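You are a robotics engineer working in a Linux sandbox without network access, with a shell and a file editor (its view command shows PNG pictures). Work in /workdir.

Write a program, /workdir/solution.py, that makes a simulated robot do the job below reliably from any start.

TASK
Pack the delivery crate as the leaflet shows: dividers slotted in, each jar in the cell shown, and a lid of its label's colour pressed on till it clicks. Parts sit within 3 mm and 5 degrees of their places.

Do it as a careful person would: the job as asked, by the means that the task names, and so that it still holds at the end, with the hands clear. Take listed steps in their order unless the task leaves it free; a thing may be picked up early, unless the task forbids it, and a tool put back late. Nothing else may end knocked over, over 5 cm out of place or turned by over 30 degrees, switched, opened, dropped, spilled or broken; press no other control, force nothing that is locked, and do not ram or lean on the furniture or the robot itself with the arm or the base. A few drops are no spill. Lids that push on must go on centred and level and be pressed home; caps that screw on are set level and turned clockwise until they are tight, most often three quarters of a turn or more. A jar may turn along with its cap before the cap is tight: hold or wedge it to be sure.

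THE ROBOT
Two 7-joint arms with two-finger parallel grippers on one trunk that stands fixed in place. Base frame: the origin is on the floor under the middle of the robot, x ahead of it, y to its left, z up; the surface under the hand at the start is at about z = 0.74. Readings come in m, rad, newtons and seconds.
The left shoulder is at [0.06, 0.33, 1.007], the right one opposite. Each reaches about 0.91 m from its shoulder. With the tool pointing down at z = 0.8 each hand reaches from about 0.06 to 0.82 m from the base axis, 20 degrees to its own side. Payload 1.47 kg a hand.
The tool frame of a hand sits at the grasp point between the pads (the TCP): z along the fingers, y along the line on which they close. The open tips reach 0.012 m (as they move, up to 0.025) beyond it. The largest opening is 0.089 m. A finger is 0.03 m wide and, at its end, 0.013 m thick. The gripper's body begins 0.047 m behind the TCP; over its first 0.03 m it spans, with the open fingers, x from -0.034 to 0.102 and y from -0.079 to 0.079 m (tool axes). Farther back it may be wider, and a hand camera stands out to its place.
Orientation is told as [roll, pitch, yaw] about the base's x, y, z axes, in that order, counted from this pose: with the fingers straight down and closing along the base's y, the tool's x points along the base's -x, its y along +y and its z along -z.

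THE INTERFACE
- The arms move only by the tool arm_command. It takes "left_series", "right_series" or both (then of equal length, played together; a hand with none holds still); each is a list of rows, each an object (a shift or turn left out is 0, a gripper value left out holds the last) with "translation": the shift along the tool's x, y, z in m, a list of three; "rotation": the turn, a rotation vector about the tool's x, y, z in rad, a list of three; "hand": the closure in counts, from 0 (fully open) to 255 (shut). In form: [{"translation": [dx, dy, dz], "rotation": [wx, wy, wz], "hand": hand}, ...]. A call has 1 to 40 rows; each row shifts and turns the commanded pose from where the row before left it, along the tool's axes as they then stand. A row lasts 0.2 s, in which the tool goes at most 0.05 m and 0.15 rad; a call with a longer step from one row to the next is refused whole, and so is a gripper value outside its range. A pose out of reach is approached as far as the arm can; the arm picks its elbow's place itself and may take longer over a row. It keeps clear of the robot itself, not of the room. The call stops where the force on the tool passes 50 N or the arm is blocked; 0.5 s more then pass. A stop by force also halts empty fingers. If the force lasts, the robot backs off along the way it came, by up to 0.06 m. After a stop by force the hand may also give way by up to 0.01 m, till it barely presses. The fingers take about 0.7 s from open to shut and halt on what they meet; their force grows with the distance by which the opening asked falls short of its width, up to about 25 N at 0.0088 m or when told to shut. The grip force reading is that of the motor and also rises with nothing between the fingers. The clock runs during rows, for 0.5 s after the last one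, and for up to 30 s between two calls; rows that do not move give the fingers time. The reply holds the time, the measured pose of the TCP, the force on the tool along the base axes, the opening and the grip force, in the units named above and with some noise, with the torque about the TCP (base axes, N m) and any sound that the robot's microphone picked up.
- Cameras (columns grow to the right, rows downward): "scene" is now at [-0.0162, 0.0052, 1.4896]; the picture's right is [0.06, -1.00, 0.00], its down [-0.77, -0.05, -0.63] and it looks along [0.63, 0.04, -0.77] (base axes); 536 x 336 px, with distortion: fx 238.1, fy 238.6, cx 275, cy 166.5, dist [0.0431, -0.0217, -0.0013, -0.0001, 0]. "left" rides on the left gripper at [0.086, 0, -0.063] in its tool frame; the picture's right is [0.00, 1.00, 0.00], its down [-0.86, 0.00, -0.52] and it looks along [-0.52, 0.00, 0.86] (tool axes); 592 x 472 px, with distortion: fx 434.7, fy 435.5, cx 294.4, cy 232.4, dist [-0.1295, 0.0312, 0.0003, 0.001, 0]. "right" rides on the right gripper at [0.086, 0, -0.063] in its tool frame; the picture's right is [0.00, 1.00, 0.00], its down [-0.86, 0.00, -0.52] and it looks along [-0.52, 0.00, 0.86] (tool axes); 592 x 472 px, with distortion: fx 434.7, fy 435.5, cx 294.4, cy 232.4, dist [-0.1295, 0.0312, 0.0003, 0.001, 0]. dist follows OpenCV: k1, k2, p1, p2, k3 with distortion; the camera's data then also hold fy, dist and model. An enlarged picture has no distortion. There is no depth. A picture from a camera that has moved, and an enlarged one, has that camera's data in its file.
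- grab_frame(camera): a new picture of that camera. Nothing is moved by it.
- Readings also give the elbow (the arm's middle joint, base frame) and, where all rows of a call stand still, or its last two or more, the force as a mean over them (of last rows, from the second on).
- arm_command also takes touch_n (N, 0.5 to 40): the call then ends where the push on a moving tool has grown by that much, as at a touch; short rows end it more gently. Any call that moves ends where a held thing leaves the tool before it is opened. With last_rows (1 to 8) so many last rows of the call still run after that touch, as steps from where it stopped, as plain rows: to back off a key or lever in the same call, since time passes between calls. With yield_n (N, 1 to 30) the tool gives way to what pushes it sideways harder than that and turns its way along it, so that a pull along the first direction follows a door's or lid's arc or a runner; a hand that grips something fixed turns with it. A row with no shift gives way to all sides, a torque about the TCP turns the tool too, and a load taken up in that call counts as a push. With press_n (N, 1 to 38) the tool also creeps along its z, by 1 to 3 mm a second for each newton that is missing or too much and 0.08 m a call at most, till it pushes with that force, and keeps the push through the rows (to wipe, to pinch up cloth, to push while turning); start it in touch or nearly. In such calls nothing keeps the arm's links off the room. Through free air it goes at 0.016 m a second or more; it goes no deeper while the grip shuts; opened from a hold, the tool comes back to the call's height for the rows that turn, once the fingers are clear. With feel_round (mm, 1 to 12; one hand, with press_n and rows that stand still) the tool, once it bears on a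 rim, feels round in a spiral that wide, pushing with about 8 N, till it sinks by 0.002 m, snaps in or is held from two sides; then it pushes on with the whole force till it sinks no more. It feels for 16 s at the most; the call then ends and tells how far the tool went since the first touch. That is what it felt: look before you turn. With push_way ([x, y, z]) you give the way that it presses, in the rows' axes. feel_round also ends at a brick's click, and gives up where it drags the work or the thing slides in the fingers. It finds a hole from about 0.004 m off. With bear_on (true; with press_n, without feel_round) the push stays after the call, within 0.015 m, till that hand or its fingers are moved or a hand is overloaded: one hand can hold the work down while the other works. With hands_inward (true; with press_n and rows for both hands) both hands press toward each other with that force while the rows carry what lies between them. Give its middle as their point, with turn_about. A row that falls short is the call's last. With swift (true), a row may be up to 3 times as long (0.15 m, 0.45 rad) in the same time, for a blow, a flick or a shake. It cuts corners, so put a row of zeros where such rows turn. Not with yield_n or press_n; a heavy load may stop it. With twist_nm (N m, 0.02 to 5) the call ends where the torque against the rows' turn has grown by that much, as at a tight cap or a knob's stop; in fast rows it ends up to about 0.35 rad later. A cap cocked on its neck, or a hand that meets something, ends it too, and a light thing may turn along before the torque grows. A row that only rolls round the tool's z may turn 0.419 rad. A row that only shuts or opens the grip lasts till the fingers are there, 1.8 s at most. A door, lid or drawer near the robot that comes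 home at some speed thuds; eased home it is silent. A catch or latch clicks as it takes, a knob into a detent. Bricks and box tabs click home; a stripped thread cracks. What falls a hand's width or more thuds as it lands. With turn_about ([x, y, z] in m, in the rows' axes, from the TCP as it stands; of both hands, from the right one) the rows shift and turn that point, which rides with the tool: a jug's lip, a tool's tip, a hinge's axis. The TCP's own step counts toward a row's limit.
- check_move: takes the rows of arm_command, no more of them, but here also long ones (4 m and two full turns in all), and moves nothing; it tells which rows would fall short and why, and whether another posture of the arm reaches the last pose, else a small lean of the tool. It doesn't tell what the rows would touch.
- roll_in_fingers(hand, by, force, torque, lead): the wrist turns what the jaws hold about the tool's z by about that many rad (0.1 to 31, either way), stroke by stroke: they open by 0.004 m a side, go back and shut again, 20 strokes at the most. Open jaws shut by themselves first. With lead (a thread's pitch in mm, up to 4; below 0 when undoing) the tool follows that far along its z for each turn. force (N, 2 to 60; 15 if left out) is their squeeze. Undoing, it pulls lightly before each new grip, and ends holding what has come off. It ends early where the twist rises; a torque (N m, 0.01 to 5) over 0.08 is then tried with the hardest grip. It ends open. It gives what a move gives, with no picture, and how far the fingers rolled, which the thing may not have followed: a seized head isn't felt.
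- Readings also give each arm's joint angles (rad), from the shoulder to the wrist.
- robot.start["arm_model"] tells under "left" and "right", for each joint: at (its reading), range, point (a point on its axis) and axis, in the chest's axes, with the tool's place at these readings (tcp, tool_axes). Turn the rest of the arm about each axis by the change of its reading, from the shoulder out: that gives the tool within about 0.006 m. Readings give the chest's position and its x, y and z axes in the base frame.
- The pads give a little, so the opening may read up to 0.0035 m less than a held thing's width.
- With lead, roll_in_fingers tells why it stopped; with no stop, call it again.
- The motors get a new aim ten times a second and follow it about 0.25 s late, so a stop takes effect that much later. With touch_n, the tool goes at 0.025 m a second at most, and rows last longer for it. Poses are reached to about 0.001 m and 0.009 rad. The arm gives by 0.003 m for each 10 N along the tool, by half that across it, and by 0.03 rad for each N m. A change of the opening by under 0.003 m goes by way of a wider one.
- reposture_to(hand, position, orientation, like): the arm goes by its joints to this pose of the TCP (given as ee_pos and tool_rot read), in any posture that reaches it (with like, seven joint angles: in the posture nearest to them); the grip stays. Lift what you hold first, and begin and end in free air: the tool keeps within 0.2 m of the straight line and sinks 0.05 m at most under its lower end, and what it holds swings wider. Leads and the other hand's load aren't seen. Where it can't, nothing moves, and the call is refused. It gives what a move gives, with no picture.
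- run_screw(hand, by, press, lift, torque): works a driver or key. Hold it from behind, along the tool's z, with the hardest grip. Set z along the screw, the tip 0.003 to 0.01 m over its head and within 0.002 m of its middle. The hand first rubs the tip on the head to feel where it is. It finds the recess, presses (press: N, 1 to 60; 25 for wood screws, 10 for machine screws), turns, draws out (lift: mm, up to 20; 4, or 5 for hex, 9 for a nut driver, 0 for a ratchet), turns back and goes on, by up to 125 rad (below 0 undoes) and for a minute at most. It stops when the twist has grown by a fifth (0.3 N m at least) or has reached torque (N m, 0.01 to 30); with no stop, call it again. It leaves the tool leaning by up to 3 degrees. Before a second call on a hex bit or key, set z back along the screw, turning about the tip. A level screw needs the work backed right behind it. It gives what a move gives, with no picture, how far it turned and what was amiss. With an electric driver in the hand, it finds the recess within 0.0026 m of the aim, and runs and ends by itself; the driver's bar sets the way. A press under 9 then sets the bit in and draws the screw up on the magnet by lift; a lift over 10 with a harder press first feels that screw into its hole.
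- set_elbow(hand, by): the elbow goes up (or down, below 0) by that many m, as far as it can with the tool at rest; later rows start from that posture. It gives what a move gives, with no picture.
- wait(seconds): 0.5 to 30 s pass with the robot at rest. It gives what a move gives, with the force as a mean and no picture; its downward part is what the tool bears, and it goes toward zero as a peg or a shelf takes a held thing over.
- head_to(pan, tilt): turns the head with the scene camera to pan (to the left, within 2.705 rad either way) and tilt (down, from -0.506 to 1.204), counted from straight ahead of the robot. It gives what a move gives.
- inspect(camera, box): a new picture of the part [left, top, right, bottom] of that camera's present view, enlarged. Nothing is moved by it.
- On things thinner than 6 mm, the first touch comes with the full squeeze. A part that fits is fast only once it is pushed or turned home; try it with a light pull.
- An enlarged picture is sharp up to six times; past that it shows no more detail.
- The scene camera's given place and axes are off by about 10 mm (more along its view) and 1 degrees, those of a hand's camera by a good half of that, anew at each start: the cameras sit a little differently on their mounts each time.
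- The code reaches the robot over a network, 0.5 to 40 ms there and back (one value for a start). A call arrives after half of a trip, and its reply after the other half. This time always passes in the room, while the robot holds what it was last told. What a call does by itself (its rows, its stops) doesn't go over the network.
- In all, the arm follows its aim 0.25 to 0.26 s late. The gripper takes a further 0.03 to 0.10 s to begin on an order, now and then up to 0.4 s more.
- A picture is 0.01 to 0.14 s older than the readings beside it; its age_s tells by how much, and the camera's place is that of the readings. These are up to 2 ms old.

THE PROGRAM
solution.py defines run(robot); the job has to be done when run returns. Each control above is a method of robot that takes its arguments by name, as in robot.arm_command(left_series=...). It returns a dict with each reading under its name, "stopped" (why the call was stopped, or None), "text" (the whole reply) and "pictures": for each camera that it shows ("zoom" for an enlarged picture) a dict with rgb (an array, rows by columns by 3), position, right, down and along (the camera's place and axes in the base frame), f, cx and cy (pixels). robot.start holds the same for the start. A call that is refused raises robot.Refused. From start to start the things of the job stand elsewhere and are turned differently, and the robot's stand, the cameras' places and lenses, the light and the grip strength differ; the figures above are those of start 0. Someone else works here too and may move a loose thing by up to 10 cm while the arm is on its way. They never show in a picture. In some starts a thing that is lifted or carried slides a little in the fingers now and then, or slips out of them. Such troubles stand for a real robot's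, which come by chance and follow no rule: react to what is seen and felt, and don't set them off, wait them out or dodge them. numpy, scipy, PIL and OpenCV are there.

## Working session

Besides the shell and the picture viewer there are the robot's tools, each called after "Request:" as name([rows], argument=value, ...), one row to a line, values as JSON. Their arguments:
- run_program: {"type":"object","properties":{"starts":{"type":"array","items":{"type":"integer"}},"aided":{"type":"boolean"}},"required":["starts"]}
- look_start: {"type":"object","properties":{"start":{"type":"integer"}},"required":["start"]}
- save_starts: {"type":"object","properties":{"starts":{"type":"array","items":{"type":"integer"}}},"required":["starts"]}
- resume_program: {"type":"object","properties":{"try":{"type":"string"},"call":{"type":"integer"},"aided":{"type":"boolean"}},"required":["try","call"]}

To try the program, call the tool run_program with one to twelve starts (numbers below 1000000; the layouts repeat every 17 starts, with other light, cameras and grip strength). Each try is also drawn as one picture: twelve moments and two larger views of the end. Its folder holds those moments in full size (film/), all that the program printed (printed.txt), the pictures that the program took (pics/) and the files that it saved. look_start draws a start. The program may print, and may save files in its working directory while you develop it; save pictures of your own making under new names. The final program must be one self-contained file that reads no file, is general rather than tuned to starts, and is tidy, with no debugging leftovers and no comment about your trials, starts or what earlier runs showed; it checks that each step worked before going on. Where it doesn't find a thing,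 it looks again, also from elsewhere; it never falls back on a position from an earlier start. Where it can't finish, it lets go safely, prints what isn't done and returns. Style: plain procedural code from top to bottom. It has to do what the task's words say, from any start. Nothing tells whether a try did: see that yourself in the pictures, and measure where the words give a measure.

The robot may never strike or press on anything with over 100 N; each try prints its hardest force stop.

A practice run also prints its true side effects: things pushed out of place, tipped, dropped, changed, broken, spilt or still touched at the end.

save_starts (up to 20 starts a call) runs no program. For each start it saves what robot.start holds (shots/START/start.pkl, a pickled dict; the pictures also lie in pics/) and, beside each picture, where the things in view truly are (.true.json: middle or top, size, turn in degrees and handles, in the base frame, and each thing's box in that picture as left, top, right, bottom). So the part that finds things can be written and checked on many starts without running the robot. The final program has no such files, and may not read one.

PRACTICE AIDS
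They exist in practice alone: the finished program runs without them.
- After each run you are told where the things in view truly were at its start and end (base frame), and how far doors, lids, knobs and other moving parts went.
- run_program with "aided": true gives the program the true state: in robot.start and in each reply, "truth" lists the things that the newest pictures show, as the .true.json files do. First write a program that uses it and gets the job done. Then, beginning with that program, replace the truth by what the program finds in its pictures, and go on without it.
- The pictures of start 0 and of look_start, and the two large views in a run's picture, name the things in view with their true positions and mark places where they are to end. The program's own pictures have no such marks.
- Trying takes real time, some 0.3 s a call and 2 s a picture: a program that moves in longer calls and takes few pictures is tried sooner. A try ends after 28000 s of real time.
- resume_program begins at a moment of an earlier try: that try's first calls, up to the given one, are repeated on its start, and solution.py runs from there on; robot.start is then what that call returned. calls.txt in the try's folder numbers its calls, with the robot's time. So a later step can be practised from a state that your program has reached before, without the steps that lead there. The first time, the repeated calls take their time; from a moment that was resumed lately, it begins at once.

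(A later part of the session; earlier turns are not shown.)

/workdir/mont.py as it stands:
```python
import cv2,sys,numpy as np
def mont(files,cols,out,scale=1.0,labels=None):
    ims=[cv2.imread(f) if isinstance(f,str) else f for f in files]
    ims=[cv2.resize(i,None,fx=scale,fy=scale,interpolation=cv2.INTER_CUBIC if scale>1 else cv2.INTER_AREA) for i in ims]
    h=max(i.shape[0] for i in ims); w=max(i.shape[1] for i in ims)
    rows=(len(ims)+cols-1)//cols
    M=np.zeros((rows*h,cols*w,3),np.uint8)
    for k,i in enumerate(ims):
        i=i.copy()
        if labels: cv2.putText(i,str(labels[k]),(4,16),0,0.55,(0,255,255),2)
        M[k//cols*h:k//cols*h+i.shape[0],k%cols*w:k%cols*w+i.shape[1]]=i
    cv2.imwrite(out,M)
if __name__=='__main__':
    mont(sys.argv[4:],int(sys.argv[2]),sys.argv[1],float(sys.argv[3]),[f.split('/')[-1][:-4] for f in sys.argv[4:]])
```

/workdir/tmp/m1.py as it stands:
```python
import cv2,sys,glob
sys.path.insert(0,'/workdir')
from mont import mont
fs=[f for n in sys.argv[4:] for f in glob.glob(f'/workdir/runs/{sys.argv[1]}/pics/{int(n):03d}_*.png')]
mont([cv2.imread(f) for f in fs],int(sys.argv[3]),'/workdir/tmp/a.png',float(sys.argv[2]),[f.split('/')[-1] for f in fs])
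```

View /workdir/tmp/a.png

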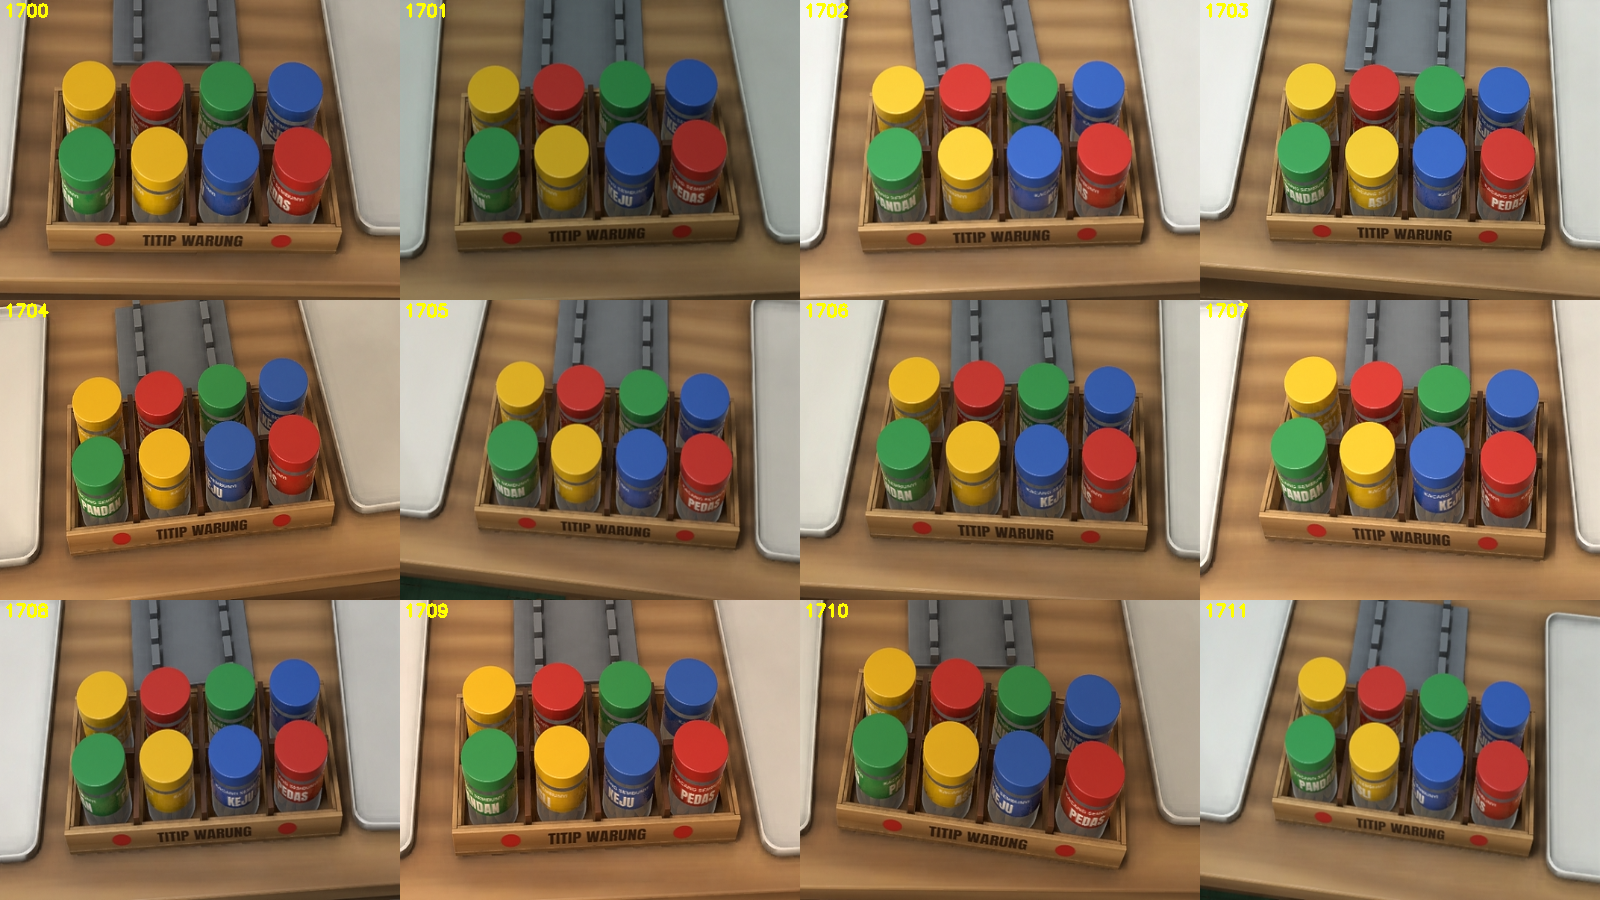

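```bash
cd /workdir; sed -n 75,155p src/65_survey.py; cat runs/037_start1700/pics/056_zoom.json | head -c 700; python3 - <<'EOF'
import glob
for d in sorted(glob.glob('/workdir/runs/037_*')):
    s=''.join({'arm_command':'.','inspect':'Z','grab_frame':'g','reposture_to':'r','set_elbow':'e'}.get(l.split()[3],'?') for l in open(d+'/calls.txt') if l.strip())
    import re
    print(d[-4:],len(s),[(m.start()+1,len(m.group())) for m in re.finditer('Z{2,}',s)])
EOF
```

```text
def find_dividers(robot, attempt):
    """Finds the four dividers in their rack."""
    known['tag'] = 'zc'  #dev
    rack, share = find_rack(middle_zoom(robot, known["crate"]["pose"][1, 3] + (0, -0.12, 0.12)[attempt % 3]))
    log('rack', six(rack), share)  #dev
    if share < 0.5:
        raise Trouble("the dividers are not in sight")
    known["things"] += [{"kind": kind, "pose": pose} for kind, pose in rack_places(rack) + [("rack", rack)]]


def survey(robot, attempt):
    """Finds the crate, the trays and every loose part anew; with each attempt the hands look from other places."""
    park(robot, *SIDE)
    known['tag'] = 'zc'  #dev
    views = [middle_zoom(robot, known["crate"]["pose"][1, 3])]
    seek_crate(views[0])
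    if known["held"]:
        return
    note_rack(views[0])
    known["things"] = [thing for thing in known["things"] if thing["kind"] != "tray"]
    for hand in SIDE:
        known['tag'] = 'zs'  #dev
        views.append(side_zoom(robot, hand))
        tray, share = find_tray(views[-1], hand)
        log('  tray', hand, six(tray), '%.2f' % share)  #dev
        if share > 0.4:
            known["things"].append({"kind": "tray", "pose": tray})
    known['tag'] = 'side'  #dev
    for hand in SIDE:
        for x, y, yaw, lean in (((0.52, 0.36, 90, 0), (0.70, 0.30, 90, 0)), ((0.50, 0.30, 180, 0), (0.76, 0.25, 170, 50)),
                                ((0.55, 0.25, 270, 0), (0.72, 0.05, 135, 40)))[attempt % 3]:
            views.append(look_from(robot, hand, viewpoint(hand, np.array([x, SIDE[hand] * y, 0.78]), yaw, lean, 0.36)))
        park(robot, hand)
    sightings = note_round(views)
    refit_trays(views)
    for thing in known["things"]:
        if thing.get("astray"):
            # It is sought first where one like it stands, and also where it was last, for it may be hidden there.
            places = [(0, place) for place in stray_places(views, thing)] + [(0.12, thing["pose"])]
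            places += [(-0.1, find["pose"]) for find in sightings if (find["kind"], find["colour"]) == (thing["kind"], thing.get("colour"))]
            log('  stray places', thing["kind"], *[six(place[1])[:2].round() for place in places])  #dev
            thing["guess"] = min(places, key=lambda entry: entry[0] + apart(entry[1], thing["pose"]) + 0.25 * count_near(entry[1], known["sought"]))[1]


def find_parts(robot, attempt):
    """Looks round till every jar and lid has been seen, or the hands have looked from all their places."""
    survey(robot, attempt)
    if attempt < 2 and len(things_of(*ROUND)) < 2 * len(known["plan"]):
        raise Trouble("some parts are not in sight")


def examine(robot, hand, thing, yaw):
    """The picture of a standing thing from a hand's camera, which goes to a good place for it."""
    tool = choose_viewpoint(hand, thing, yaw)
    if tool is None:
        raise Trouble(f"the {thing['kind']} is out of reach")
    return look_from(robot, hand, tool)


def scrutinise(robot, thing):
    """Finds how a stray part lies, by looking at it from all sides that can be reached."""
    guess = thing.get("guess", thing["pose"])
    target = np.r_[guess[:2, 3], TABLE + 0.03]
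    hand = "left" if target[1] > known["crate"]["pose"][1, 3] else "right"
    park(robot, *SIDE)
    known['tag'] = 'stray'  #dev
    views = [close_zoom(robot, flat(*target[:2], TABLE))]
    for yaw in (45, 125, 205, 285):
        options = [(0.0001 * abs(lean) + 0.0001 * abs(turn), viewpoint(hand, target, yaw + turn, lean, 0.31))
                   for lean in (-8, 10, 35, 60) for turn in (0, -25, 25)]
        tool = best_tool(hand, options, None, WIDE_OPEN, rise=0)[1]
        if tool is not None:
            views.append(look_from(robot, hand, tool))
    refit_trays(views)
    known["sought"].append(guess)
    find_stray(views, thing, guess)
    known["sought"].pop()


{"position": [-0.0151, 0.0016, 1.4908], "right": [0.0192, -0.9998, 0.0], "down": [-0.7642, -0.0147, -0.6448], "along": [0.6447, 0.0124, -0.7644], "f": 766.4, "cx": 184.8, "cy": 138.4, "age_s": 0.047}1700 898 [(41, 6), (897, 2)]
1701 789 [(35, 6), (159, 3), (486, 3), (788, 2)]
1702 704 [(29, 6), (703, 2)]
1703 721 [(34, 6), (720, 2)]
1704 700 [(36, 6), (283, 3), (699, 2)]
1705 695 [(38, 6), (694, 2)]
1706 701 [(34, 6), (305, 3), (700, 2)]
1707 631 [(32, 6), (630, 2)]
1708 807 [(33, 6), (202, 3), (521, 3), (806, 2)]
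1709 797 [(29, 6), (460, 3), (533, 3), (796, 2)]
1710 649 [(33, 6), (648, 2)]
1711 960 [(31, 6), (616, 3), (735, 3), (959, 2)]
```

View /workdir/runs/037_start1700/pics/054_zoom.png

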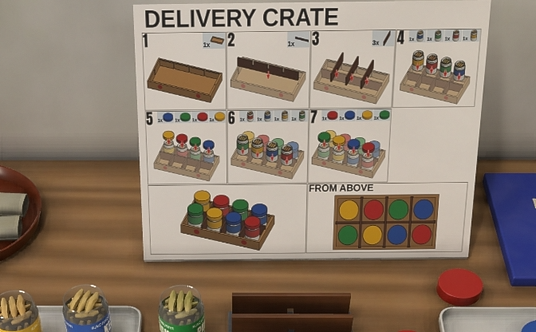

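```bash
cd /workdir; cat > tmp/m3.py <<'EOF'
import cv2,sys,glob,re
sys.path.insert(0,'/workdir')
from mont import mont
run=sys.argv[1]
ims=[];names=[]
for d in sorted(glob.glob(f'/workdir/runs/{run}_*')):
    L=[l.split() for l in open(d+'/calls.txt') if l.strip()]
    s=''.join({'arm_command':'.','inspect':'Z','grab_frame':'g','reposture_to':'r','set_elbow':'e'}.get(l[3],'?') for l in L)
    fs=sorted([f for f in glob.glob(d+'/pics/*.png') if not f.split('/')[-1].startswith('000')],key=lambda f:int(f.split('/')[-1].split('_')[0]))
    idx=[i for i,c in enumerate(s) if c in 'Zg']
    assert len(idx)==len(fs),(len(idx),len(fs))
    for m in re.finditer('Z{3}',s):
        if m.start()<60: continue
        k=idx.index(m.start())
        print(d[-4:],m.start()+1,s[m.start()-45:m.start()],'|',s[m.start():m.start()+70],[f.split('/')[-1] for f in fs[k-2:k+3]])
        for j in (k-1,k,k+1,k+2):
            ims.append(cv2.resize(cv2.imread(fs[j]),(400,270)));names.append(d[-4:]+' '+fs[j].split('/')[-1])
h=(len(ims)//8+ (len(ims)%8>0))*4
mont(ims[:h],4,'/workdir/tmp/a.png',1.0,names[:h])
if ims[h:]: mont(ims[h:],4,'/workdir/tmp/b.png',1.0,names[h:])
EOF
python3 tmp/m3.py 037; python3 - <<'EOF'
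L=[l.split() for l in open('/workdir/runs/037_start1700/calls.txt') if l.strip()]
s=''.join({'arm_command':'.','inspect':'Z','grab_frame':'g','reposture_to':'r','set_elbow':'e'}.get(l[3],'?') for l in L)
for i in range(0,len(s),150): print(i,L[i][1],s[i:i+150])
EOF
```

```text
1701 159 Z.g...gr......gZr...........gZ...g...gr...... | ZZZ.g.g...g.g...Z.g.g..r.....r......Z...gZrrrr...........gZ......g...g ['177_right.png', '181_right.png', '190_zoom.png', '191_zoom.png', '192_zoom.png']
1701 486 ..gZ..g...gr.....Zgr.rrrr.....gZ.g...gr...... | ZZZ..g...g....g.g...Z...g.g.g.g...r.....Zgr.rrrr.....gZ.g...gr.....Zgr ['523_left.png', '528_left.png', '536_zoom.png', '537_zoom.png', '538_zoom.png']
1704 283 .Zgr.r.....gZ.g...gr.....Zgr.r.....gZ.g...g.. | ZZZ..g.g....g...g.Z.g.g.g.g.....r.....Zgr.rrrr.....gZ..g...gr......gZr ['316_left.png', '320_left.png', '323_zoom.png', '324_zoom.png', '325_zoom.png']
1706 305 .....gZ..g...gr......gZr.rrrr......gZ.g...g.. | ZZZ.g.g...g.g.Z.g.g.g.g......r...........gZ..gZr.r......gZ....g...gr.. ['338_right.png', '342_right.png', '346_zoom.png', '347_zoom.png', '348_zoom.png']
1708 202 .........gZ.g...gr.....Zgr.rrr.....gZ.g...g.. | ZZZ..g.g....g.g.Z...g.g.g.g...r.....Zgr.rr.....gZ.g...gr.....Zgr.r.... ['229_left.png', '234_left.png', '237_zoom.png', '238_zoom.png', '239_zoom.png']
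1708 521 gZ...g...gr.....Zgr.rrrr.....gZ.g...gr....... | ZZZ....g.g..g.g...Z...g.g.g.g...r..........gg..r.....r.Zgr.r.....gZ..r ['559_left.png', '563_left.png', '572_zoom.png', '573_zoom.png', '574_zoom.png']
1709 460 .....gZ..g...gr.....Zgr.r.....gZ.g...gr...... | ZZZ..g.g..g.g.Z.g.g.g.g...r........gg..r......Zgr.r.....gZ...g...gr... ['495_left.png', '499_left.png', '507_zoom.png', '508_zoom.png', '509_zoom.png']
1709 533 .......gg..r......Zgr.r.....gZ...g...gr...... | ZZZ..g.g..g.g.Z.g.g.g...r.....Zgr.rrrr.....gZ.g...gr.....Zgr.rrrr..... ['571_left.png', '575_left.png', '584_zoom.png', '585_zoom.png', '586_zoom.png']
1711 616 ...g.....r.......g...r.....g........r.....g.. | ZZZ..g.g......g.g...Z...g...g.g.g...r......Z..g.g.g.g......r......Z... ['651_right.png', '667_right.png', '670_zoom.png', '671_zoom.png', '672_zoom.png']
1711 735 g.g......r....Z.g.g.g.g......r....Z.g.g.g.g.. | ZZZ....g.g....g.g.Z...g...g.g.g...r.......rrrr.....g...gr.........gZ.. ['788_right.png', '790_right.png', '794_zoom.png', '795_zoom.png', '796_zoom.png']
0 3.6 ....rZ...g.g.g.g.g...r.g...g...g...g.g.rZZZZZZ.g...g..g.g......g...gr......gZr..........gZ...g.....gr......gZrrrr...............Z.....gZr...........gZ
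150 315.9 ...g...gr......gZrrrr.............gZ.g...gr........gZr............gZ....g...gr.......Zgr.r.......gZ.g...gr.....Zgr.rr.....gZ.g...gr.....Zgr.rrrr.....g
300 595.9 Z.g....gr.....Zgr.r.......gZ....g...gr......gZr.rrrr..rr......gZ...gr.....r.....gZ.g.....gr......gZr.rrrr......gZ...gr....r.......gZ.g.....gr......gZr
450 874.1 .r......gZ...g.....gr......gZr.rr..rr....Z...gZ....gZr.r..r......gZ...gr....rr.....gZ....g.....gr.......Zgr.r.....gZ...g.....gr.......Zgr.r.....gZ.g..
600 1160.4 .gr.......Zgr.r.....gZ.g...gr.....Zgr.r.....gZ....g...gr........gZr.rrrr..r......Z.gZ......gZr.r..r..r......gZ...gr....r.....gZ.g...gr........gZr.rr..
750 1440.0 r......gZ...gr....r.....gZ...g...r.......g...r.....g...gr.......r.....g...gr........gZr.rrrr......gZ...gr....r.....gZ.g...gr......gZr.r......gZ...ZZ
```

View /workdir/tmp/a.png

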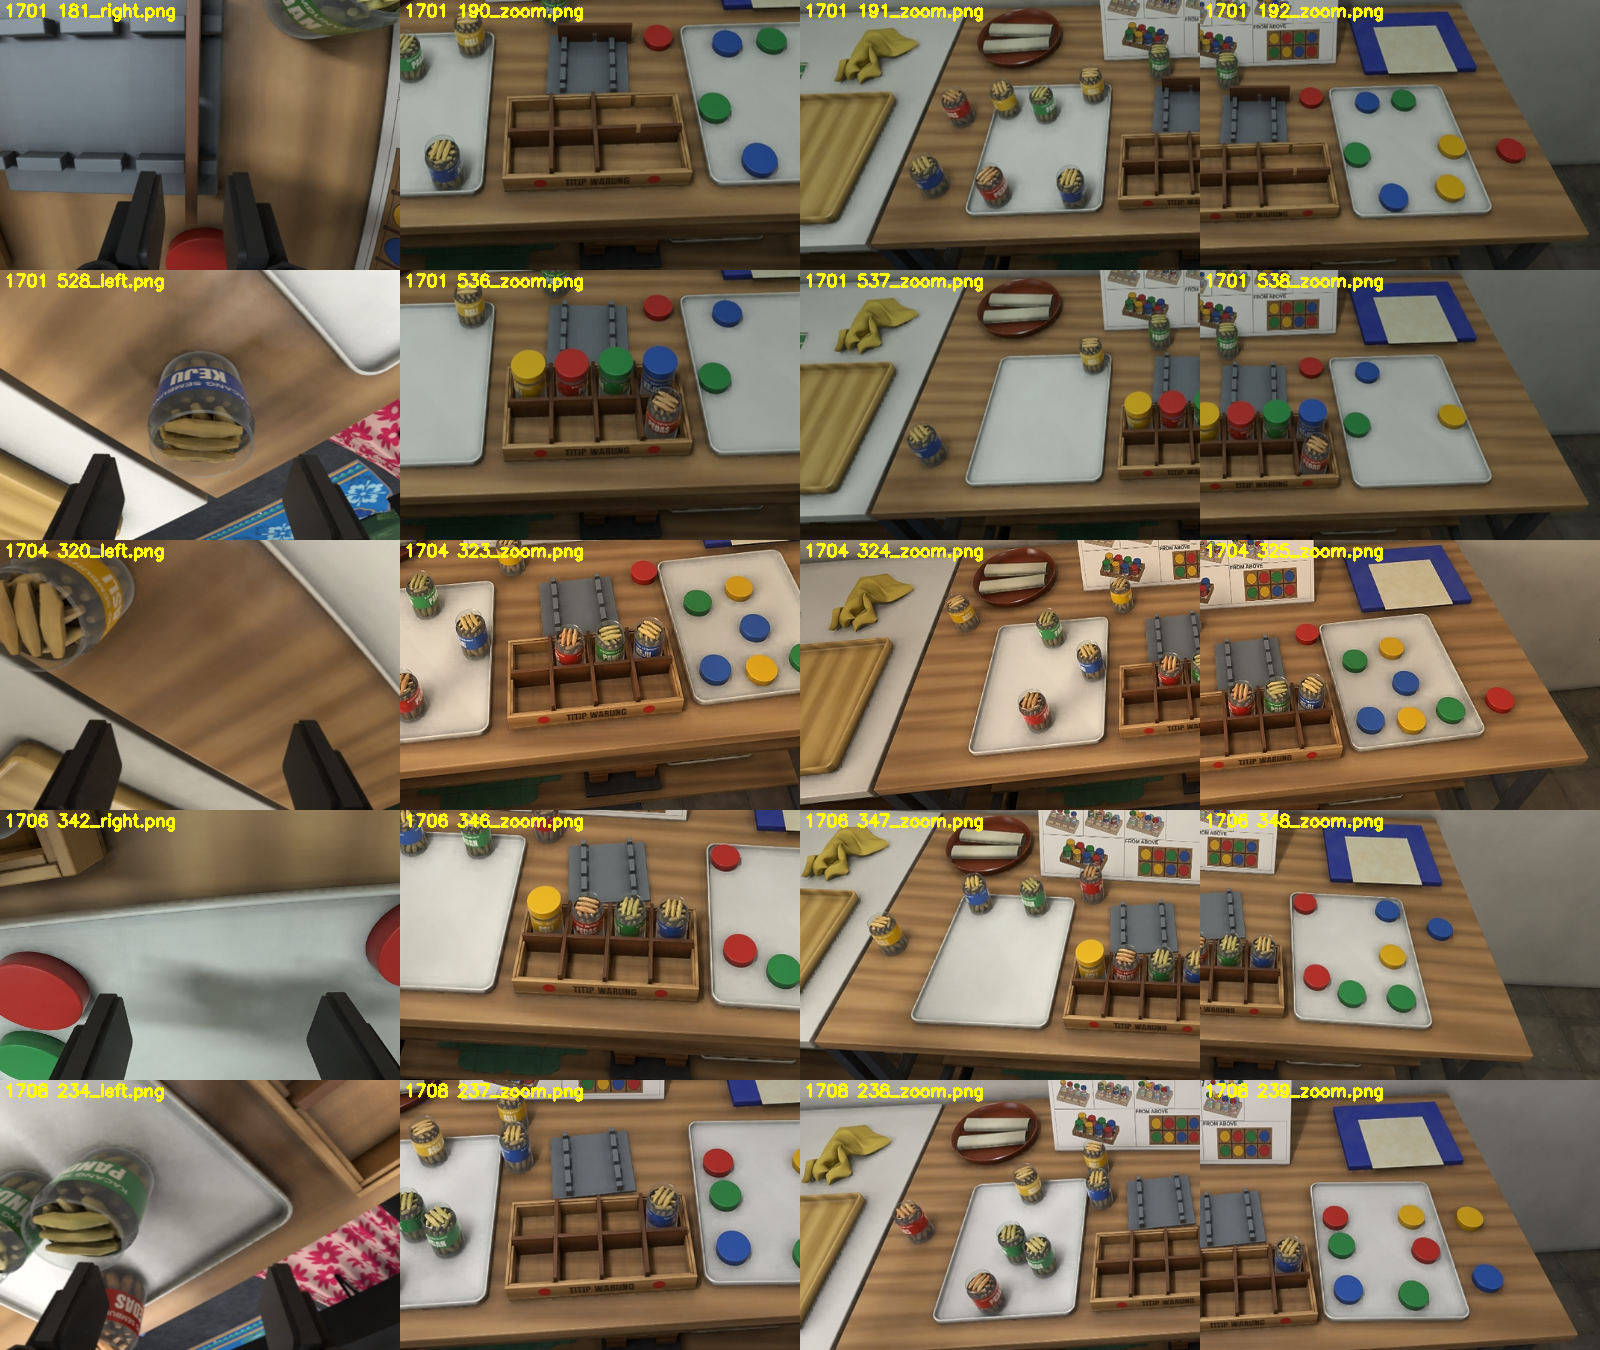

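View /workdir/tmp/b.png

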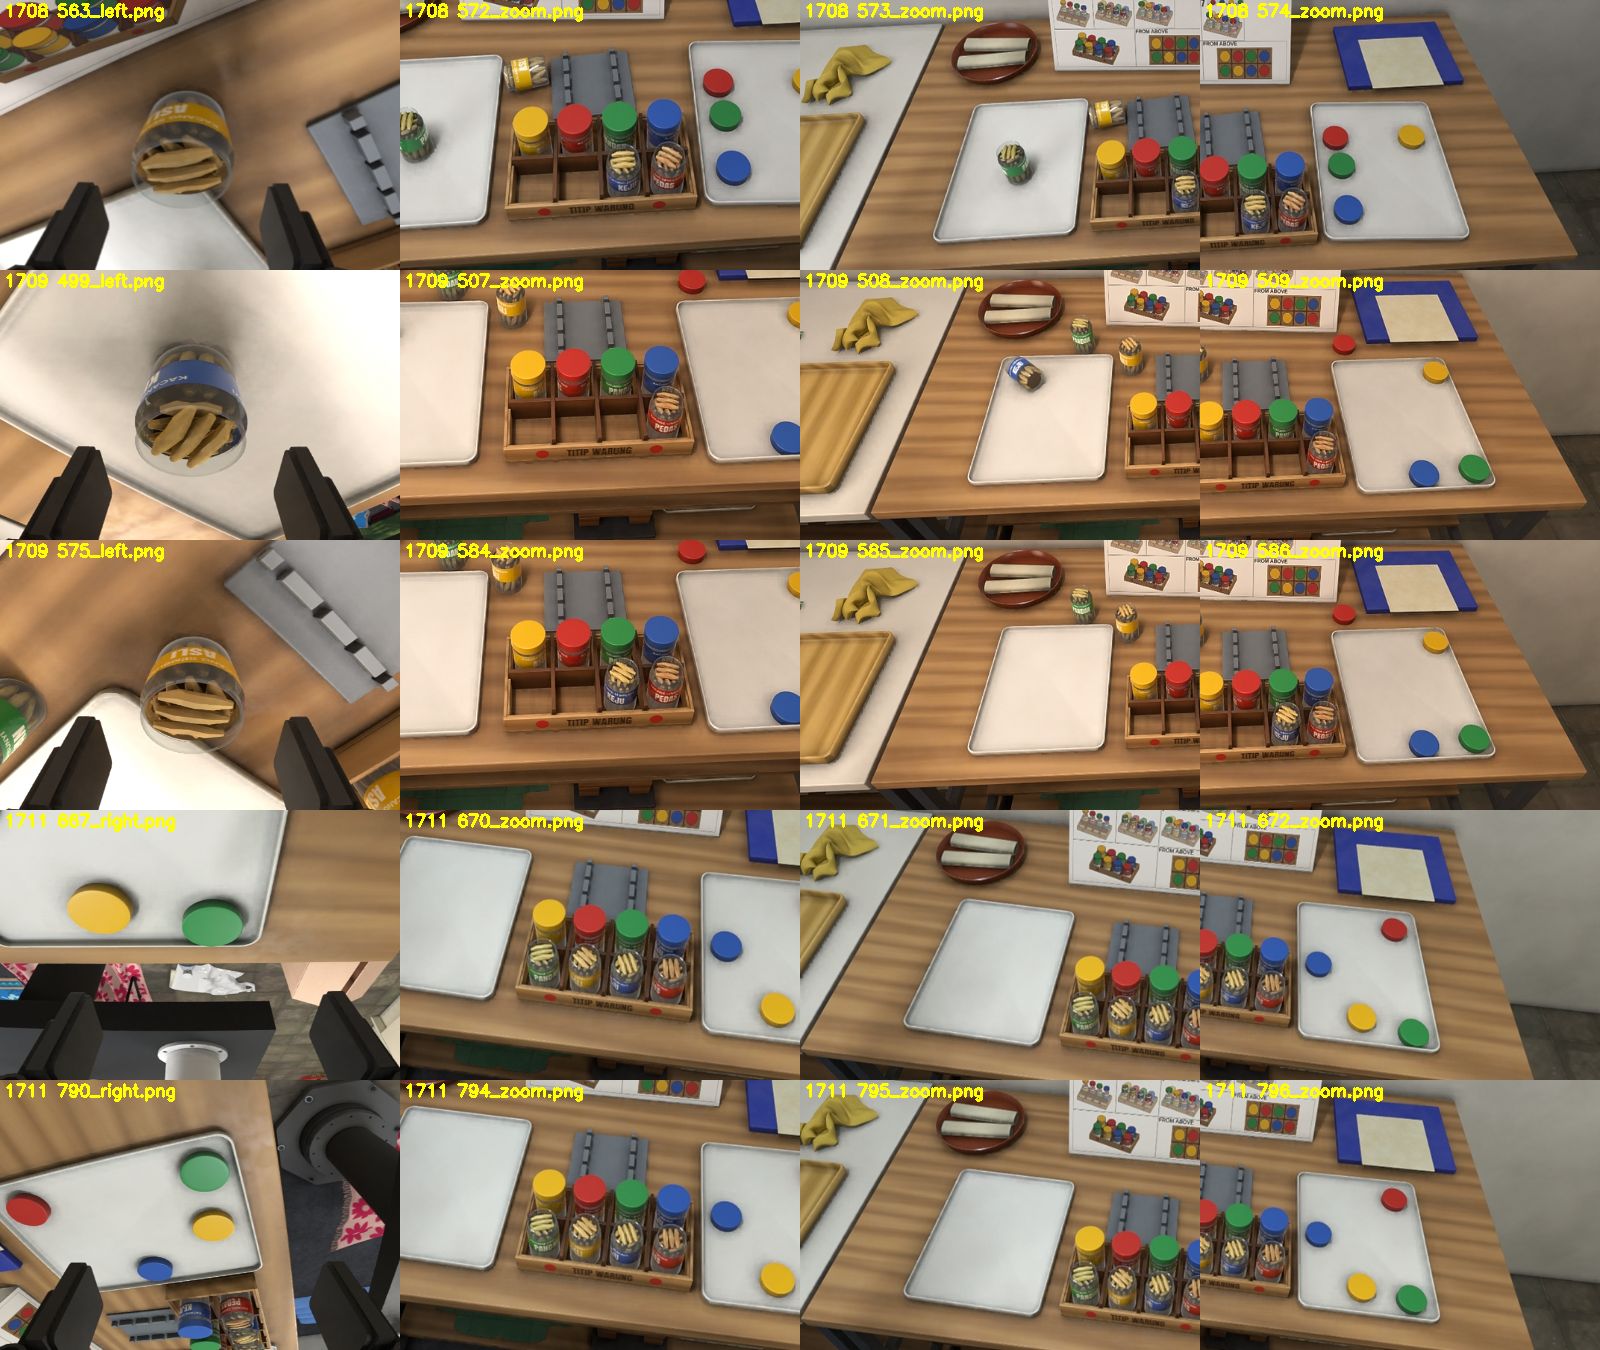

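```bash
cd /workdir; ls runs/037_start1711/pics | grep png | awk -F_ '$1>590 && $1<860' | tr '\n' ' '; sed -n '/^def choose_shove/,/^def choose_pin/p' src/45_plan.py; sed -n '/^def choose_grasp/,/^def choose_placing/p' src/45_plan.py
```

```text
599_zoom.png 600_left.png 612_left.png 613_zoom.png 616_right.png 626_right.png 641_right.png 651_right.png 667_right.png 670_zoom.png 671_zoom.png 672_zoom.png 675_left.png 677_left.png 685_right.png 687_right.png 691_zoom.png 695_right.png 699_right.png 701_right.png 703_right.png 715_zoom.png 718_right.png 720_right.png 722_right.png 724_right.png 739_zoom.png 743_right.png 745_right.png 747_right.png 749_right.png 762_zoom.png 764_right.png 766_right.png 768_right.png 770_right.png 782_zoom.png 784_right.png 786_right.png 788_right.png 790_right.png 794_zoom.png 795_zoom.png 796_zoom.png 801_left.png 803_left.png 808_right.png 810_right.png 812_zoom.png 816_right.png 820_right.png 822_right.png 825_right.png 846_right.png 850_right.png def choose_shove(thing):
    """What to push, with which way, distance, hand and tool pose, so that a part can be gripped or else comes into the open."""
    fallback = None
    for pushed, distances in ((known["crate"], () if in_crate(thing["pose"][:3, 3]) else (0.01, 0.02)),
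                              (thing, (0.015, 0.03, 0.05, 0.07, 0.1, 0.13))):
        for way, far, hand, tool in shoves(pushed, distances):
            move_thing(pushed, shifted(pushed["pose"], far * way))
            frees = choose_grasp(thing)[1] is not None
            move_thing(pushed, shifted(pushed["pose"], -far * way))
            if frees:
                return pushed, way, far + 0.008, hand, tool
            if pushed is thing and far <= 0.05 and (fallback is None or far > fallback[2]):
                fallback = (thing, way, far, hand, tool)
    if fallback is None:
        raise Trouble(f"there is no way to grip the {thing['kind']}")
    return fallback


def choose_pin(hand):
def choose_grasp(thing, goal=None):
    """The merit, hand and tool pose of the best grasp with which the thing can also be put at the goal."""
    kind, best = thing["kind"], (-np.inf, None, None)
    name, _, (_, width, _) = stance(kind, thing["pose"])
    if goal is not None and name != "standing":
        return best
    for lean in np.arange(0, 61 if goal is None else KINDS[kind]["lean"] + 1, 5) * DEG:
        taking = grasps(kind, thing["pose"], lean, goal is None)
        for hand in SIDE:
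            # A divider that lies flat is best passed on with its upper edge towards the other hand.
            options = [(cost + 0.004 * (SIDE[hand] * tool[:3, 1] @ thing["pose"][:3, 2] < -0.5), tool) for cost, tool in taking]
            merit, tool = best_tool(hand, options, thing, to_take(width), width)
            if goal is not None and merit + ROOM > best[0]:
                merit += best_tool(hand, grasps(kind, goal, lean), thing, to_leave(width), width, goal_rise(goal))[0]
            elif goal is not None:
                continue
            if merit > best[0]:
                best = (merit, hand, tool)
    return best


def goal_rise(goal):
    """How far above a goal the thing for it is carried."""
    return max(TABLE + RISE - goal[2, 3], 0.04)


def choose_placing(goal):
```

```bash
cd /workdir; python3 tmp/m1.py 037_start1711 0.62 4 616 626 641 651 667 691 715 739 762 782 812 846; sed -n '/^def shoves/,/^def choose_shove/p' src/45_plan.py; sed -n '/^def grasps/,/^def choose_grasp/p' src/45_plan.py
```

```text
def shoves(thing, distances):
    """The (way, distance, hand, tool pose) of the pushes that a thing has room for; short ones into the open come first."""
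    pose, own = thing["pose"], apply(thing["pose"], KINDS[thing["kind"]]["points"])
    others = obstacles(pose, thing)
    others = others[(others[:, 2] > own[:, 2].min() + 0.002) & ~(in_crate(others) & (thing is known["crate"])), :2]
    outline = spatial.KDTree(own[:, :2])

    def crowding(shift, within):
        return np.exp(-(outline.query(others - shift[:2], distance_upper_bound=3 * within)[0] / within) ** 2).sum()

    # The table ends a little in front of the crate.
    front = min(known["crate"]["pose"][0, 3] - CRATE_W / 2 + 0.01, own[:, 0].mean() - 0.005)
    ways = [heading(yaw_of(pose) + turn * DEG) for turn in range(0, 360, 15 if thing["kind"] in ROUND else 90)]
    ways.sort(key=lambda way: crowding(0.025 * way, 0.015))
    for far in distances:
        ways = [way for way in ways if crowding(far * way, 0.004) < 1.2 * crowding(0 * way, 0.004) + 2 and (own + far * way)[:, 0].mean() > front]
        for way in ways[:8]:
            pusher = choose_pusher(thing, way, far + 0.01)
            if pusher is not None:
                yield way, far, *pusher


def choose_shove(thing):
def grasps(kind, pose, lean, anyhow=False):
    """The (cost, tool) options that would grip a part at a pose.

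    A part that does not stand is taken near an end, which leaves room for the other hand.
    With anyhow, a divider may also be taken at other places and less deeply.
    """
    name, base, (length, width, high) = stance(kind, pose)
    tips = 0.001 + high / 10 if name == "lying" else KINDS[kind]["tips"]
    end, options = max(length / 2 - 0.023, 0), []
    for turn in (0, np.pi) if name == "lying" else turns_of(kind):
        if kind in DIVIDERS and name != "standing":
            places = [(0, np.array((s * end, 0, 0))) for s in (-1, 1)]
        elif name == "lying":
            places = [(0, np.array((-end, 0, 0)))]
        else:
            places = [(0, heading(turn) * (0.033 if kind == "short divider" else -min(0.008, 0.025 * np.sin(lean))))]
        if anyhow and kind in DIVIDERS:
            others = (0.085, end, end + 0.016) if kind == "long divider" else (end, end + 0.016)
            places += [(0.005, np.array((s * x, 0, 0))) for x in others for s in (-1, 1)]
            if name != "lying":
                places += [(cost + 0.002, place + UP * 0.012) for cost, place in places]
            elif lean > 0:
                # Only the lower corner of a leaning finger tip grips a flat divider, so it must not be beyond the end.
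                places = [(cost, place) for cost, place in places if place @ heading(turn) < end + 0.001]
        for cost, place in places:
            tool = base @ tool_at(place + UP * (tips + 0.015 * np.sin(lean)), turn, lean) @ frame(-UP * finger_reach(width))
            options.append((cost + 0.008 * tipping(tool), tool))
    return options


def choose_grasp(thing, goal=None):
```

View /workdir/tmp/a.png

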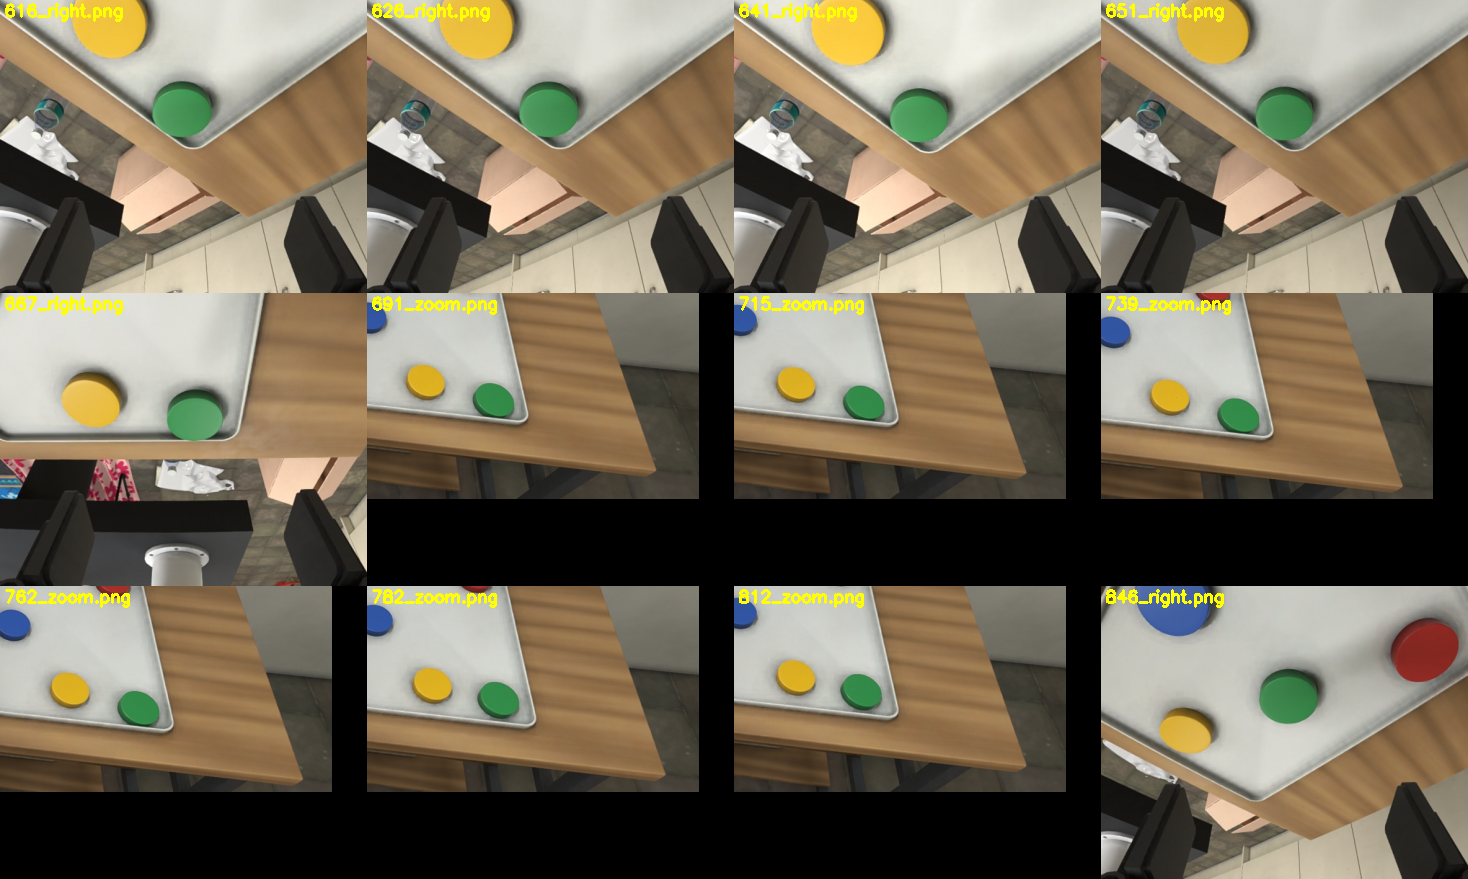

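```bash
cd /workdir; for d in runs/0*_start*; do s=${d##*start}; if [ $((s % 17)) = 11 ] && [ -f $d/log.txt ]; then echo "== $d"; grep -E "shove|rests|  from" $d/log.txt | cut -c1-260; fi; done 2>/dev/null | tail -40; sed -n '/^def choose_pusher/,/^def shoves/p' src/45_plan.py; sed -n '/^def obstacles/,/^def viewpoint/p' src/45_plan.py | head -120; cat main_lid.py | head -40
```

```text
== runs/016_start11
 158.0 #54 shove lid [ 420.87 -352.43  743.13    0.07    0.45    0.  ] [ 0.87  0.5  -0.  ] right [ 379.14 -377.05  755.35] 0.0
 172.7 #58   rests [ 0.74  0.73 -2.33  0.12 -0.08 -0.12] stop=stopped in row 12 (right hand): the force on the tool changed by as much as was asked; the commanded pose now lies on the row's line, as far along as the tool got F=[0.0, -0.1, 0.3] T=[0.01, 0.0, -0
 173.5 #59   from [ 0.74  0.73 -2.33  0.12 -0.08 -0.12] stop=None F=[1.0, -0.4, 0.1] T=[0.04, -0.01, -0.02] w=0.0 g=20 
 174.9 #60   shoved [ 5.14  2.83 -1.93  0.12 -0.08 -0.12] stop=stopped in row 4 (right hand): the force on the tool changed by as much as was asked; the commanded pose now lies on the row's line, as far along as the tool got F=[-0.3, -0.1, -0.2] T=[-0.03, -0.0
 186.8 #66 shove lid [ 421.29 -351.99  743.52    0.55    0.47   -0.  ] [ 0.87  0.5  -0.  ] right [ 379.59 -376.65  755.87] 0.0
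 205.5 #72   rests [ 0.53 -1.1  -2.6  -0.31  0.14 -0.24] stop=stopped in row 14 (right hand): the force on the tool changed by as much as was asked; the commanded pose now lies on the row's line, as far along as the tool got F=[1.1, -0.2, -0.5] T=[0.02, -0.02,
 206.3 #73   from [ 0.23 -0.9  -1.8  -0.31  0.14 -0.24] stop=None F=[0.9, 0.1, 0.8] T=[0.0, 0.0, 0.01] w=0.0 g=20 
 210.2 #74   shoved [26.03 13.8  -1.8  -0.31  0.14 -0.24] stop=None F=[-0.1, -1.2, 0.2] T=[-0.01, 0.02, 0.03] w=0.0 g=20 
== runs/017_start113
1444.1 #637 shove lid [ 419.32 -352.35  742.99   -0.14    0.34    0.  ] [0.87 0.5  0.  ] 0.025 right [ 377.58 -376.94  754.66] 8.537736462515939e-07
1459.5 #642   from [-0.35 -0.06 -0.07]
1462.4 #643   shoved [26.55 15.14 -0.07] None
== runs/020_start181
1094.9 #534 shove lid [ 419.8  -352.04  743.16    0.01    0.18    0.  ] [0.87 0.5  0.  ] 0.025 right [ 378.07 -376.64  754.74] 1.4787793323740617e-06
1110.8 #539   from [-0.6  -0.06 -1.11]
1113.0 #540   shoved [16.1   9.74 -0.01] stopped in row 9 (right hand): the force on the tool changed by as much as was asked; the commanded pose now lies on the row's line, as far along as the tool got
== runs/021_start351
1034.5 #513 shove lid [ 420.11 -352.87  744.     -0.11    0.57    0.  ] [0.87 0.5  0.  ] 0.025 right [ 378.38 -377.47  755.77] 1.909095913001724e-06
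1048.7 #518   from [ 0.06 -0.3   0.57]
1050.7 #519   shoved [12.76  6.7   1.67] stopped in row 7 (right hand): the force on the tool changed by as much as was asked; the commanded pose now lies on the row's line, as far along as the tool got
1057.4 #523 shove lid [ 424.63 -349.8   744.69    0.89    0.35   -0.  ] [0.87 0.5  0.  ] 0.025 right [ 382.91 -374.5   756.65] 0.0
1071.2 #528   from [ 0.32 -0.32 -1.03]
1074.2 #529   shoved [26.32 15.78 -0.53] None
== runs/022_start11
 826.2 #313 shove short divider [691.    53.3  762.73 -67.19 -72.04  72.38] [-0.07  1.    0.  ] 0.023 right [675.7  -39.   762.68] 0.0
 865.0 #321   from [ 0.27 -0.3   0.35]
 867.7 #322   shoved [-1.43 28.3  -0.55] None
== runs/026_start691
1055.3 #553 shove lid [ 420.05 -352.91  742.93    0.28   -0.6    -0.  ] [0.87 0.5  0.  ] 0.023 right [ 378.31 -377.49  754.43] 0.0
1070.9 #558   from [ 0.04 -0.15 -0.48]
1073.7 #559   shoved [24.64 14.25  0.02] None
== runs/036_start11
def choose_pusher(thing, way, far):
    """The hand and tool pose that would push a part along a way with the side of the shut finger tips; or None."""
    own = apply(levelled(thing["pose"]), KINDS[thing["kind"]]["points"])
    middle, low, top = own.mean(0), own[:, 2].min(), own[:, 2].max()
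    in_line = own[np.abs((own - middle) @ np.cross(UP, way)) < 0.018]
    last = in_line[(in_line @ way).argmin()]
    behind = middle + way * ((last - middle) @ way - 0.021)
    ahead, options = obstacles(thing["pose"], thing), []
    attitudes = [(np.pi, 0)] + list(itertools.product((0, np.pi / 2, -np.pi / 2), (0, 0.25, 0.5)))
    for z, (turn, lean) in itertools.product(np.linspace(low + 0.003, top - 0.0025, 5), attitudes):
        tool = tool_at((*behind[:2], z + 0.015 * np.sin(lean)), np.arctan2(way[1], way[0]) + turn, lean) @ frame(-UP * finger_reach(0))
        if z < low + 0.035 and all(clearance(shifted(tool, way * step), ahead, 0) > 0.001 for step in np.arange(0.02, far + 0.02, 0.02)):
            options.append((0.02 * lean + 0.3 * (z - low) + 0.002 * abs(np.sin(turn)), tool))
    if not options:
        return None
    (_, tool), hand = max(((best_tool(hand, options, None, 0), hand) for hand in SIDE), key=lambda option: option[0][0])
    return None if tool is None else (hand, tool)


def shoves(thing, distances):
def obstacles(near, skip):
    """Points on the known things round a pose, and where the fingers have met something."""
    points = [apply(thing["pose"], KINDS[thing["kind"]]["points"]) for thing in known["things"] if thing is not skip]
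    points = np.vstack(points + known["felt"])
    return points[np.linalg.norm(points[:, :2] - near[:2, 3], axis=1) < 0.35]


def clearance(tool, points, width, shut=None):
    """How far a hand stays from the nearest of the points, up to ROOM; below zero if it meets them or the table."""
    near, least = apply(inverse(tool), points), ROOM
    near = near[(np.abs(near[:, :2]) < 0.115).all(1)]
    for k, (pose, half) in enumerate(hand_boxes(np.eye(4), width, shut=shut)):
        # The finger tips come down gently and may graze what a part rests on.
        middle = pose[:3, 3] - UP * (0.002 if k >= 4 else 0)
        if apply(tool, middle)[2] - np.abs(tool[2, :3]) @ half < TABLE + (0 if k >= 4 else ROOM):
            return -1.0
        beyond = np.abs(near - middle) - half
        least = np.min(np.linalg.norm(beyond.clip(0), axis=1) + beyond.max(1).clip(None, 0), initial=least)
    return least


def tool_at(place, yaw, lean=0.0):
    """A tool pose. Its camera lies opposite to the yaw's heading; a lean tips the fingers towards the camera."""
    return frame(place, rot(UP * yaw) @ DOWN @ rot((0, lean, 0)))


def tip_and_yaw(hand, tool):
    """A tool's turn, split into the tipping of its axis and the yaw that the wrist has wound up."""
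    axis = np.cross(-UP, tool[:3, 2])
    tip = unit(axis) * tipping(tool)
    middle = SIDE[hand] * 160 * DEG
    return tip, middle + wrap(yaw_of(rot(-tip) @ tool[:3, :3] @ DOWN) - middle)


def tipping(tool):
    """The angle between a tool's axis and straight down."""
    return np.pi - tilt_of(tool)


def stretch(hand, tool):
    """How far the arm's wrist is from its shoulder with the tool at a pose."""
    way = apply(tool, (0, 0, -0.247)) - SHOULDER[hand]
    along = way @ tool[:3, 2]
    return np.hypot(along, np.sqrt(way @ way - along ** 2) - 0.076)


def best_tool(hand, options, thing, width, shut=None, rise=RISE, yaw=None):
    """Of (cost, tool) options, the one that is cheap, clear of other things and in reach, also when raised.

    Returns its merit and the tool; the tool is None if no option will do.
    """
    points, best = obstacles(options[0][1], thing), (-np.inf, None)
    for cost, tool in options:
        wound = tip_and_yaw(hand, tool)[1]
        reach = max(stretch(hand, shifted(tool, UP * up)) for up in (0, rise))
        cost += 0.01 * sum(apart(tool, missed) < 0.06 and np.abs(tool - missed)[:3, :3].max() < 0.25 for missed in known["missed"][hand])
        cost += 0.003 * reach + 0.0004 * abs(wound - (SIDE[hand] * 135 * DEG if yaw is None else yaw))
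        if ROOM - cost > best[0] and 0.25 < reach < 0.638 and abs(SIDE[hand] * wound - 160 * DEG) < 135 * DEG:
            room = clearance(tool, points, width, shut)
            if room > 0.001 and room - cost > best[0]:
                best = (room - cost, tool)
    return best


def to_take(width):
    """The fingers' opening for going round a thing of this width."""
    return max(width + 0.012, 0.022)


def to_leave(width):
    """The fingers' opening for drawing off it."""
    return max(width + 0.009, 0.016)


def turns_of(kind):
    """The turns about its own z that leave a part as it is."""
    return np.arange(0, 360, 7.5 if kind in ROUND else 180) * DEG


def stance(kind, pose):
    """How a part lies: "standing", "upside down" or "lying", a frame under it whose z points up through it, and
    its size along that frame's axes."""
    length, thick, high = KINDS[kind]["size"]
    pose = levelled(pose)
    rising = pose[2, :3]
    if abs(rising[2]) > (np.cos(50 * DEG) if kind in ROUND else abs(rising[1])):
        name, x, z, size = "standing" if rising[2] > 0 else "upside down", (1, 0, 0), UP * np.sign(rising[2]), (length, thick, high)
    elif kind in ROUND:
        name, x, z, size = "lying", UP, unit(rising * (1, 1, 0)), (high, thick, length)
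    else:
        name, x, z, size = "lying", (1, 0, 0), unit(rising * (0, 1, 0)), (length, high, thick)
    return name, pose @ frame(UP * high / 2 - z * size[2] / 2, np.c_[x, np.cross(z, x), z]), size


def grasps(kind, pose, lean, anyhow=False):
    """The (cost, tool) options that would grip a part at a pose.

    A part that does not stand is taken near an end, which leaves room for the other hand.
    With anyhow, a divider may also be taken at other places and less deeply.
    """
    name, base, (length, width, high) = stance(kind, pose)
    tips = 0.001 + high / 10 if name == "lying" else KINDS[kind]["tips"]
    end, options = max(length / 2 - 0.023, 0), []
    for turn in (0, np.pi) if name == "lying" else turns_of(kind):
        if kind in DIVIDERS and name != "standing":
            places = [(0, np.array((s * end, 0, 0))) for s in (-1, 1)]
        elif name == "lying":
            places = [(0, np.array((-end, 0, 0)))]
        else:
            places = [(0, heading(turn) * (0.033 if kind == "short divider" else -min(0.008, 0.025 * np.sin(lean))))]
        if anyhow and kind in DIVIDERS:
            others = (0.085, end, end + 0.016) if kind == "long divider" else (end, end + 0.016)
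            places += [(0.005, np.array((s * x, 0, 0))) for x in others for s in (-1, 1)]
            if name != "lying":
                places += [(cost + 0.002, place + UP * 0.012) for cost, place in places]
            elif lean > 0:
                # Only the lower corner of a leaning finger tip grips a flat divider, so it must not be beyond the end.
                places = [(cost, place) for cost, place in places if place @ heading(turn) < end + 0.001]
        for cost, place in places:
            tool = base @ tool_at(place + UP * (tips + 0.015 * np.sin(lean)), turn, lean) @ frame(-UP * finger_reach(width))
def run(robot):
    robot=Spy(robot)
    try:
        known.update(pickle.loads(open('/workdir/runs/009_start16/state_jars0_328.pkl','rb').read())); known['reading']=robot.start
        known['scene']=look(robot,'scene')
        jars=sorted([t for t in things_of('jar') if t.get('packed')],key=lambda t:-t['pose'][1,3])
        for k,j in enumerate(jars): j['pose']=known['crate']['pose']@flat((k-1.5)*PITCH,PITCH/2,CRATE_FLOOR)
        for h in SIDE:
            park(robot,h); reposture(robot,h,park_pose(h),[-0.67,-0.59,0,2.34,0,1.4,-2.24]); log(h,known['reading'][h+'_joint angles'],diff(tool_of(h),park_pose(h)))
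        L=things_of('lid')
        for lid,jar in ((L[3],jars[0]),(L[0],jars[1]),(L[5],jars[2]),(L[7],jars[3])):
            pick(robot,lid); log(known['reading']['right_joint angles']); press_on(robot,'right',jar); log(known['reading']['right_joint angles'])
        for h in SIDE: park(robot,h)
        known['tag']='end'; m=known['crate']['pose'][:3,3]; zoom(robot,m-(0.1,0.165,0),m+(0.1,0.165,0.1))
    except Trouble as e: print(e)
    finally: dump()
```

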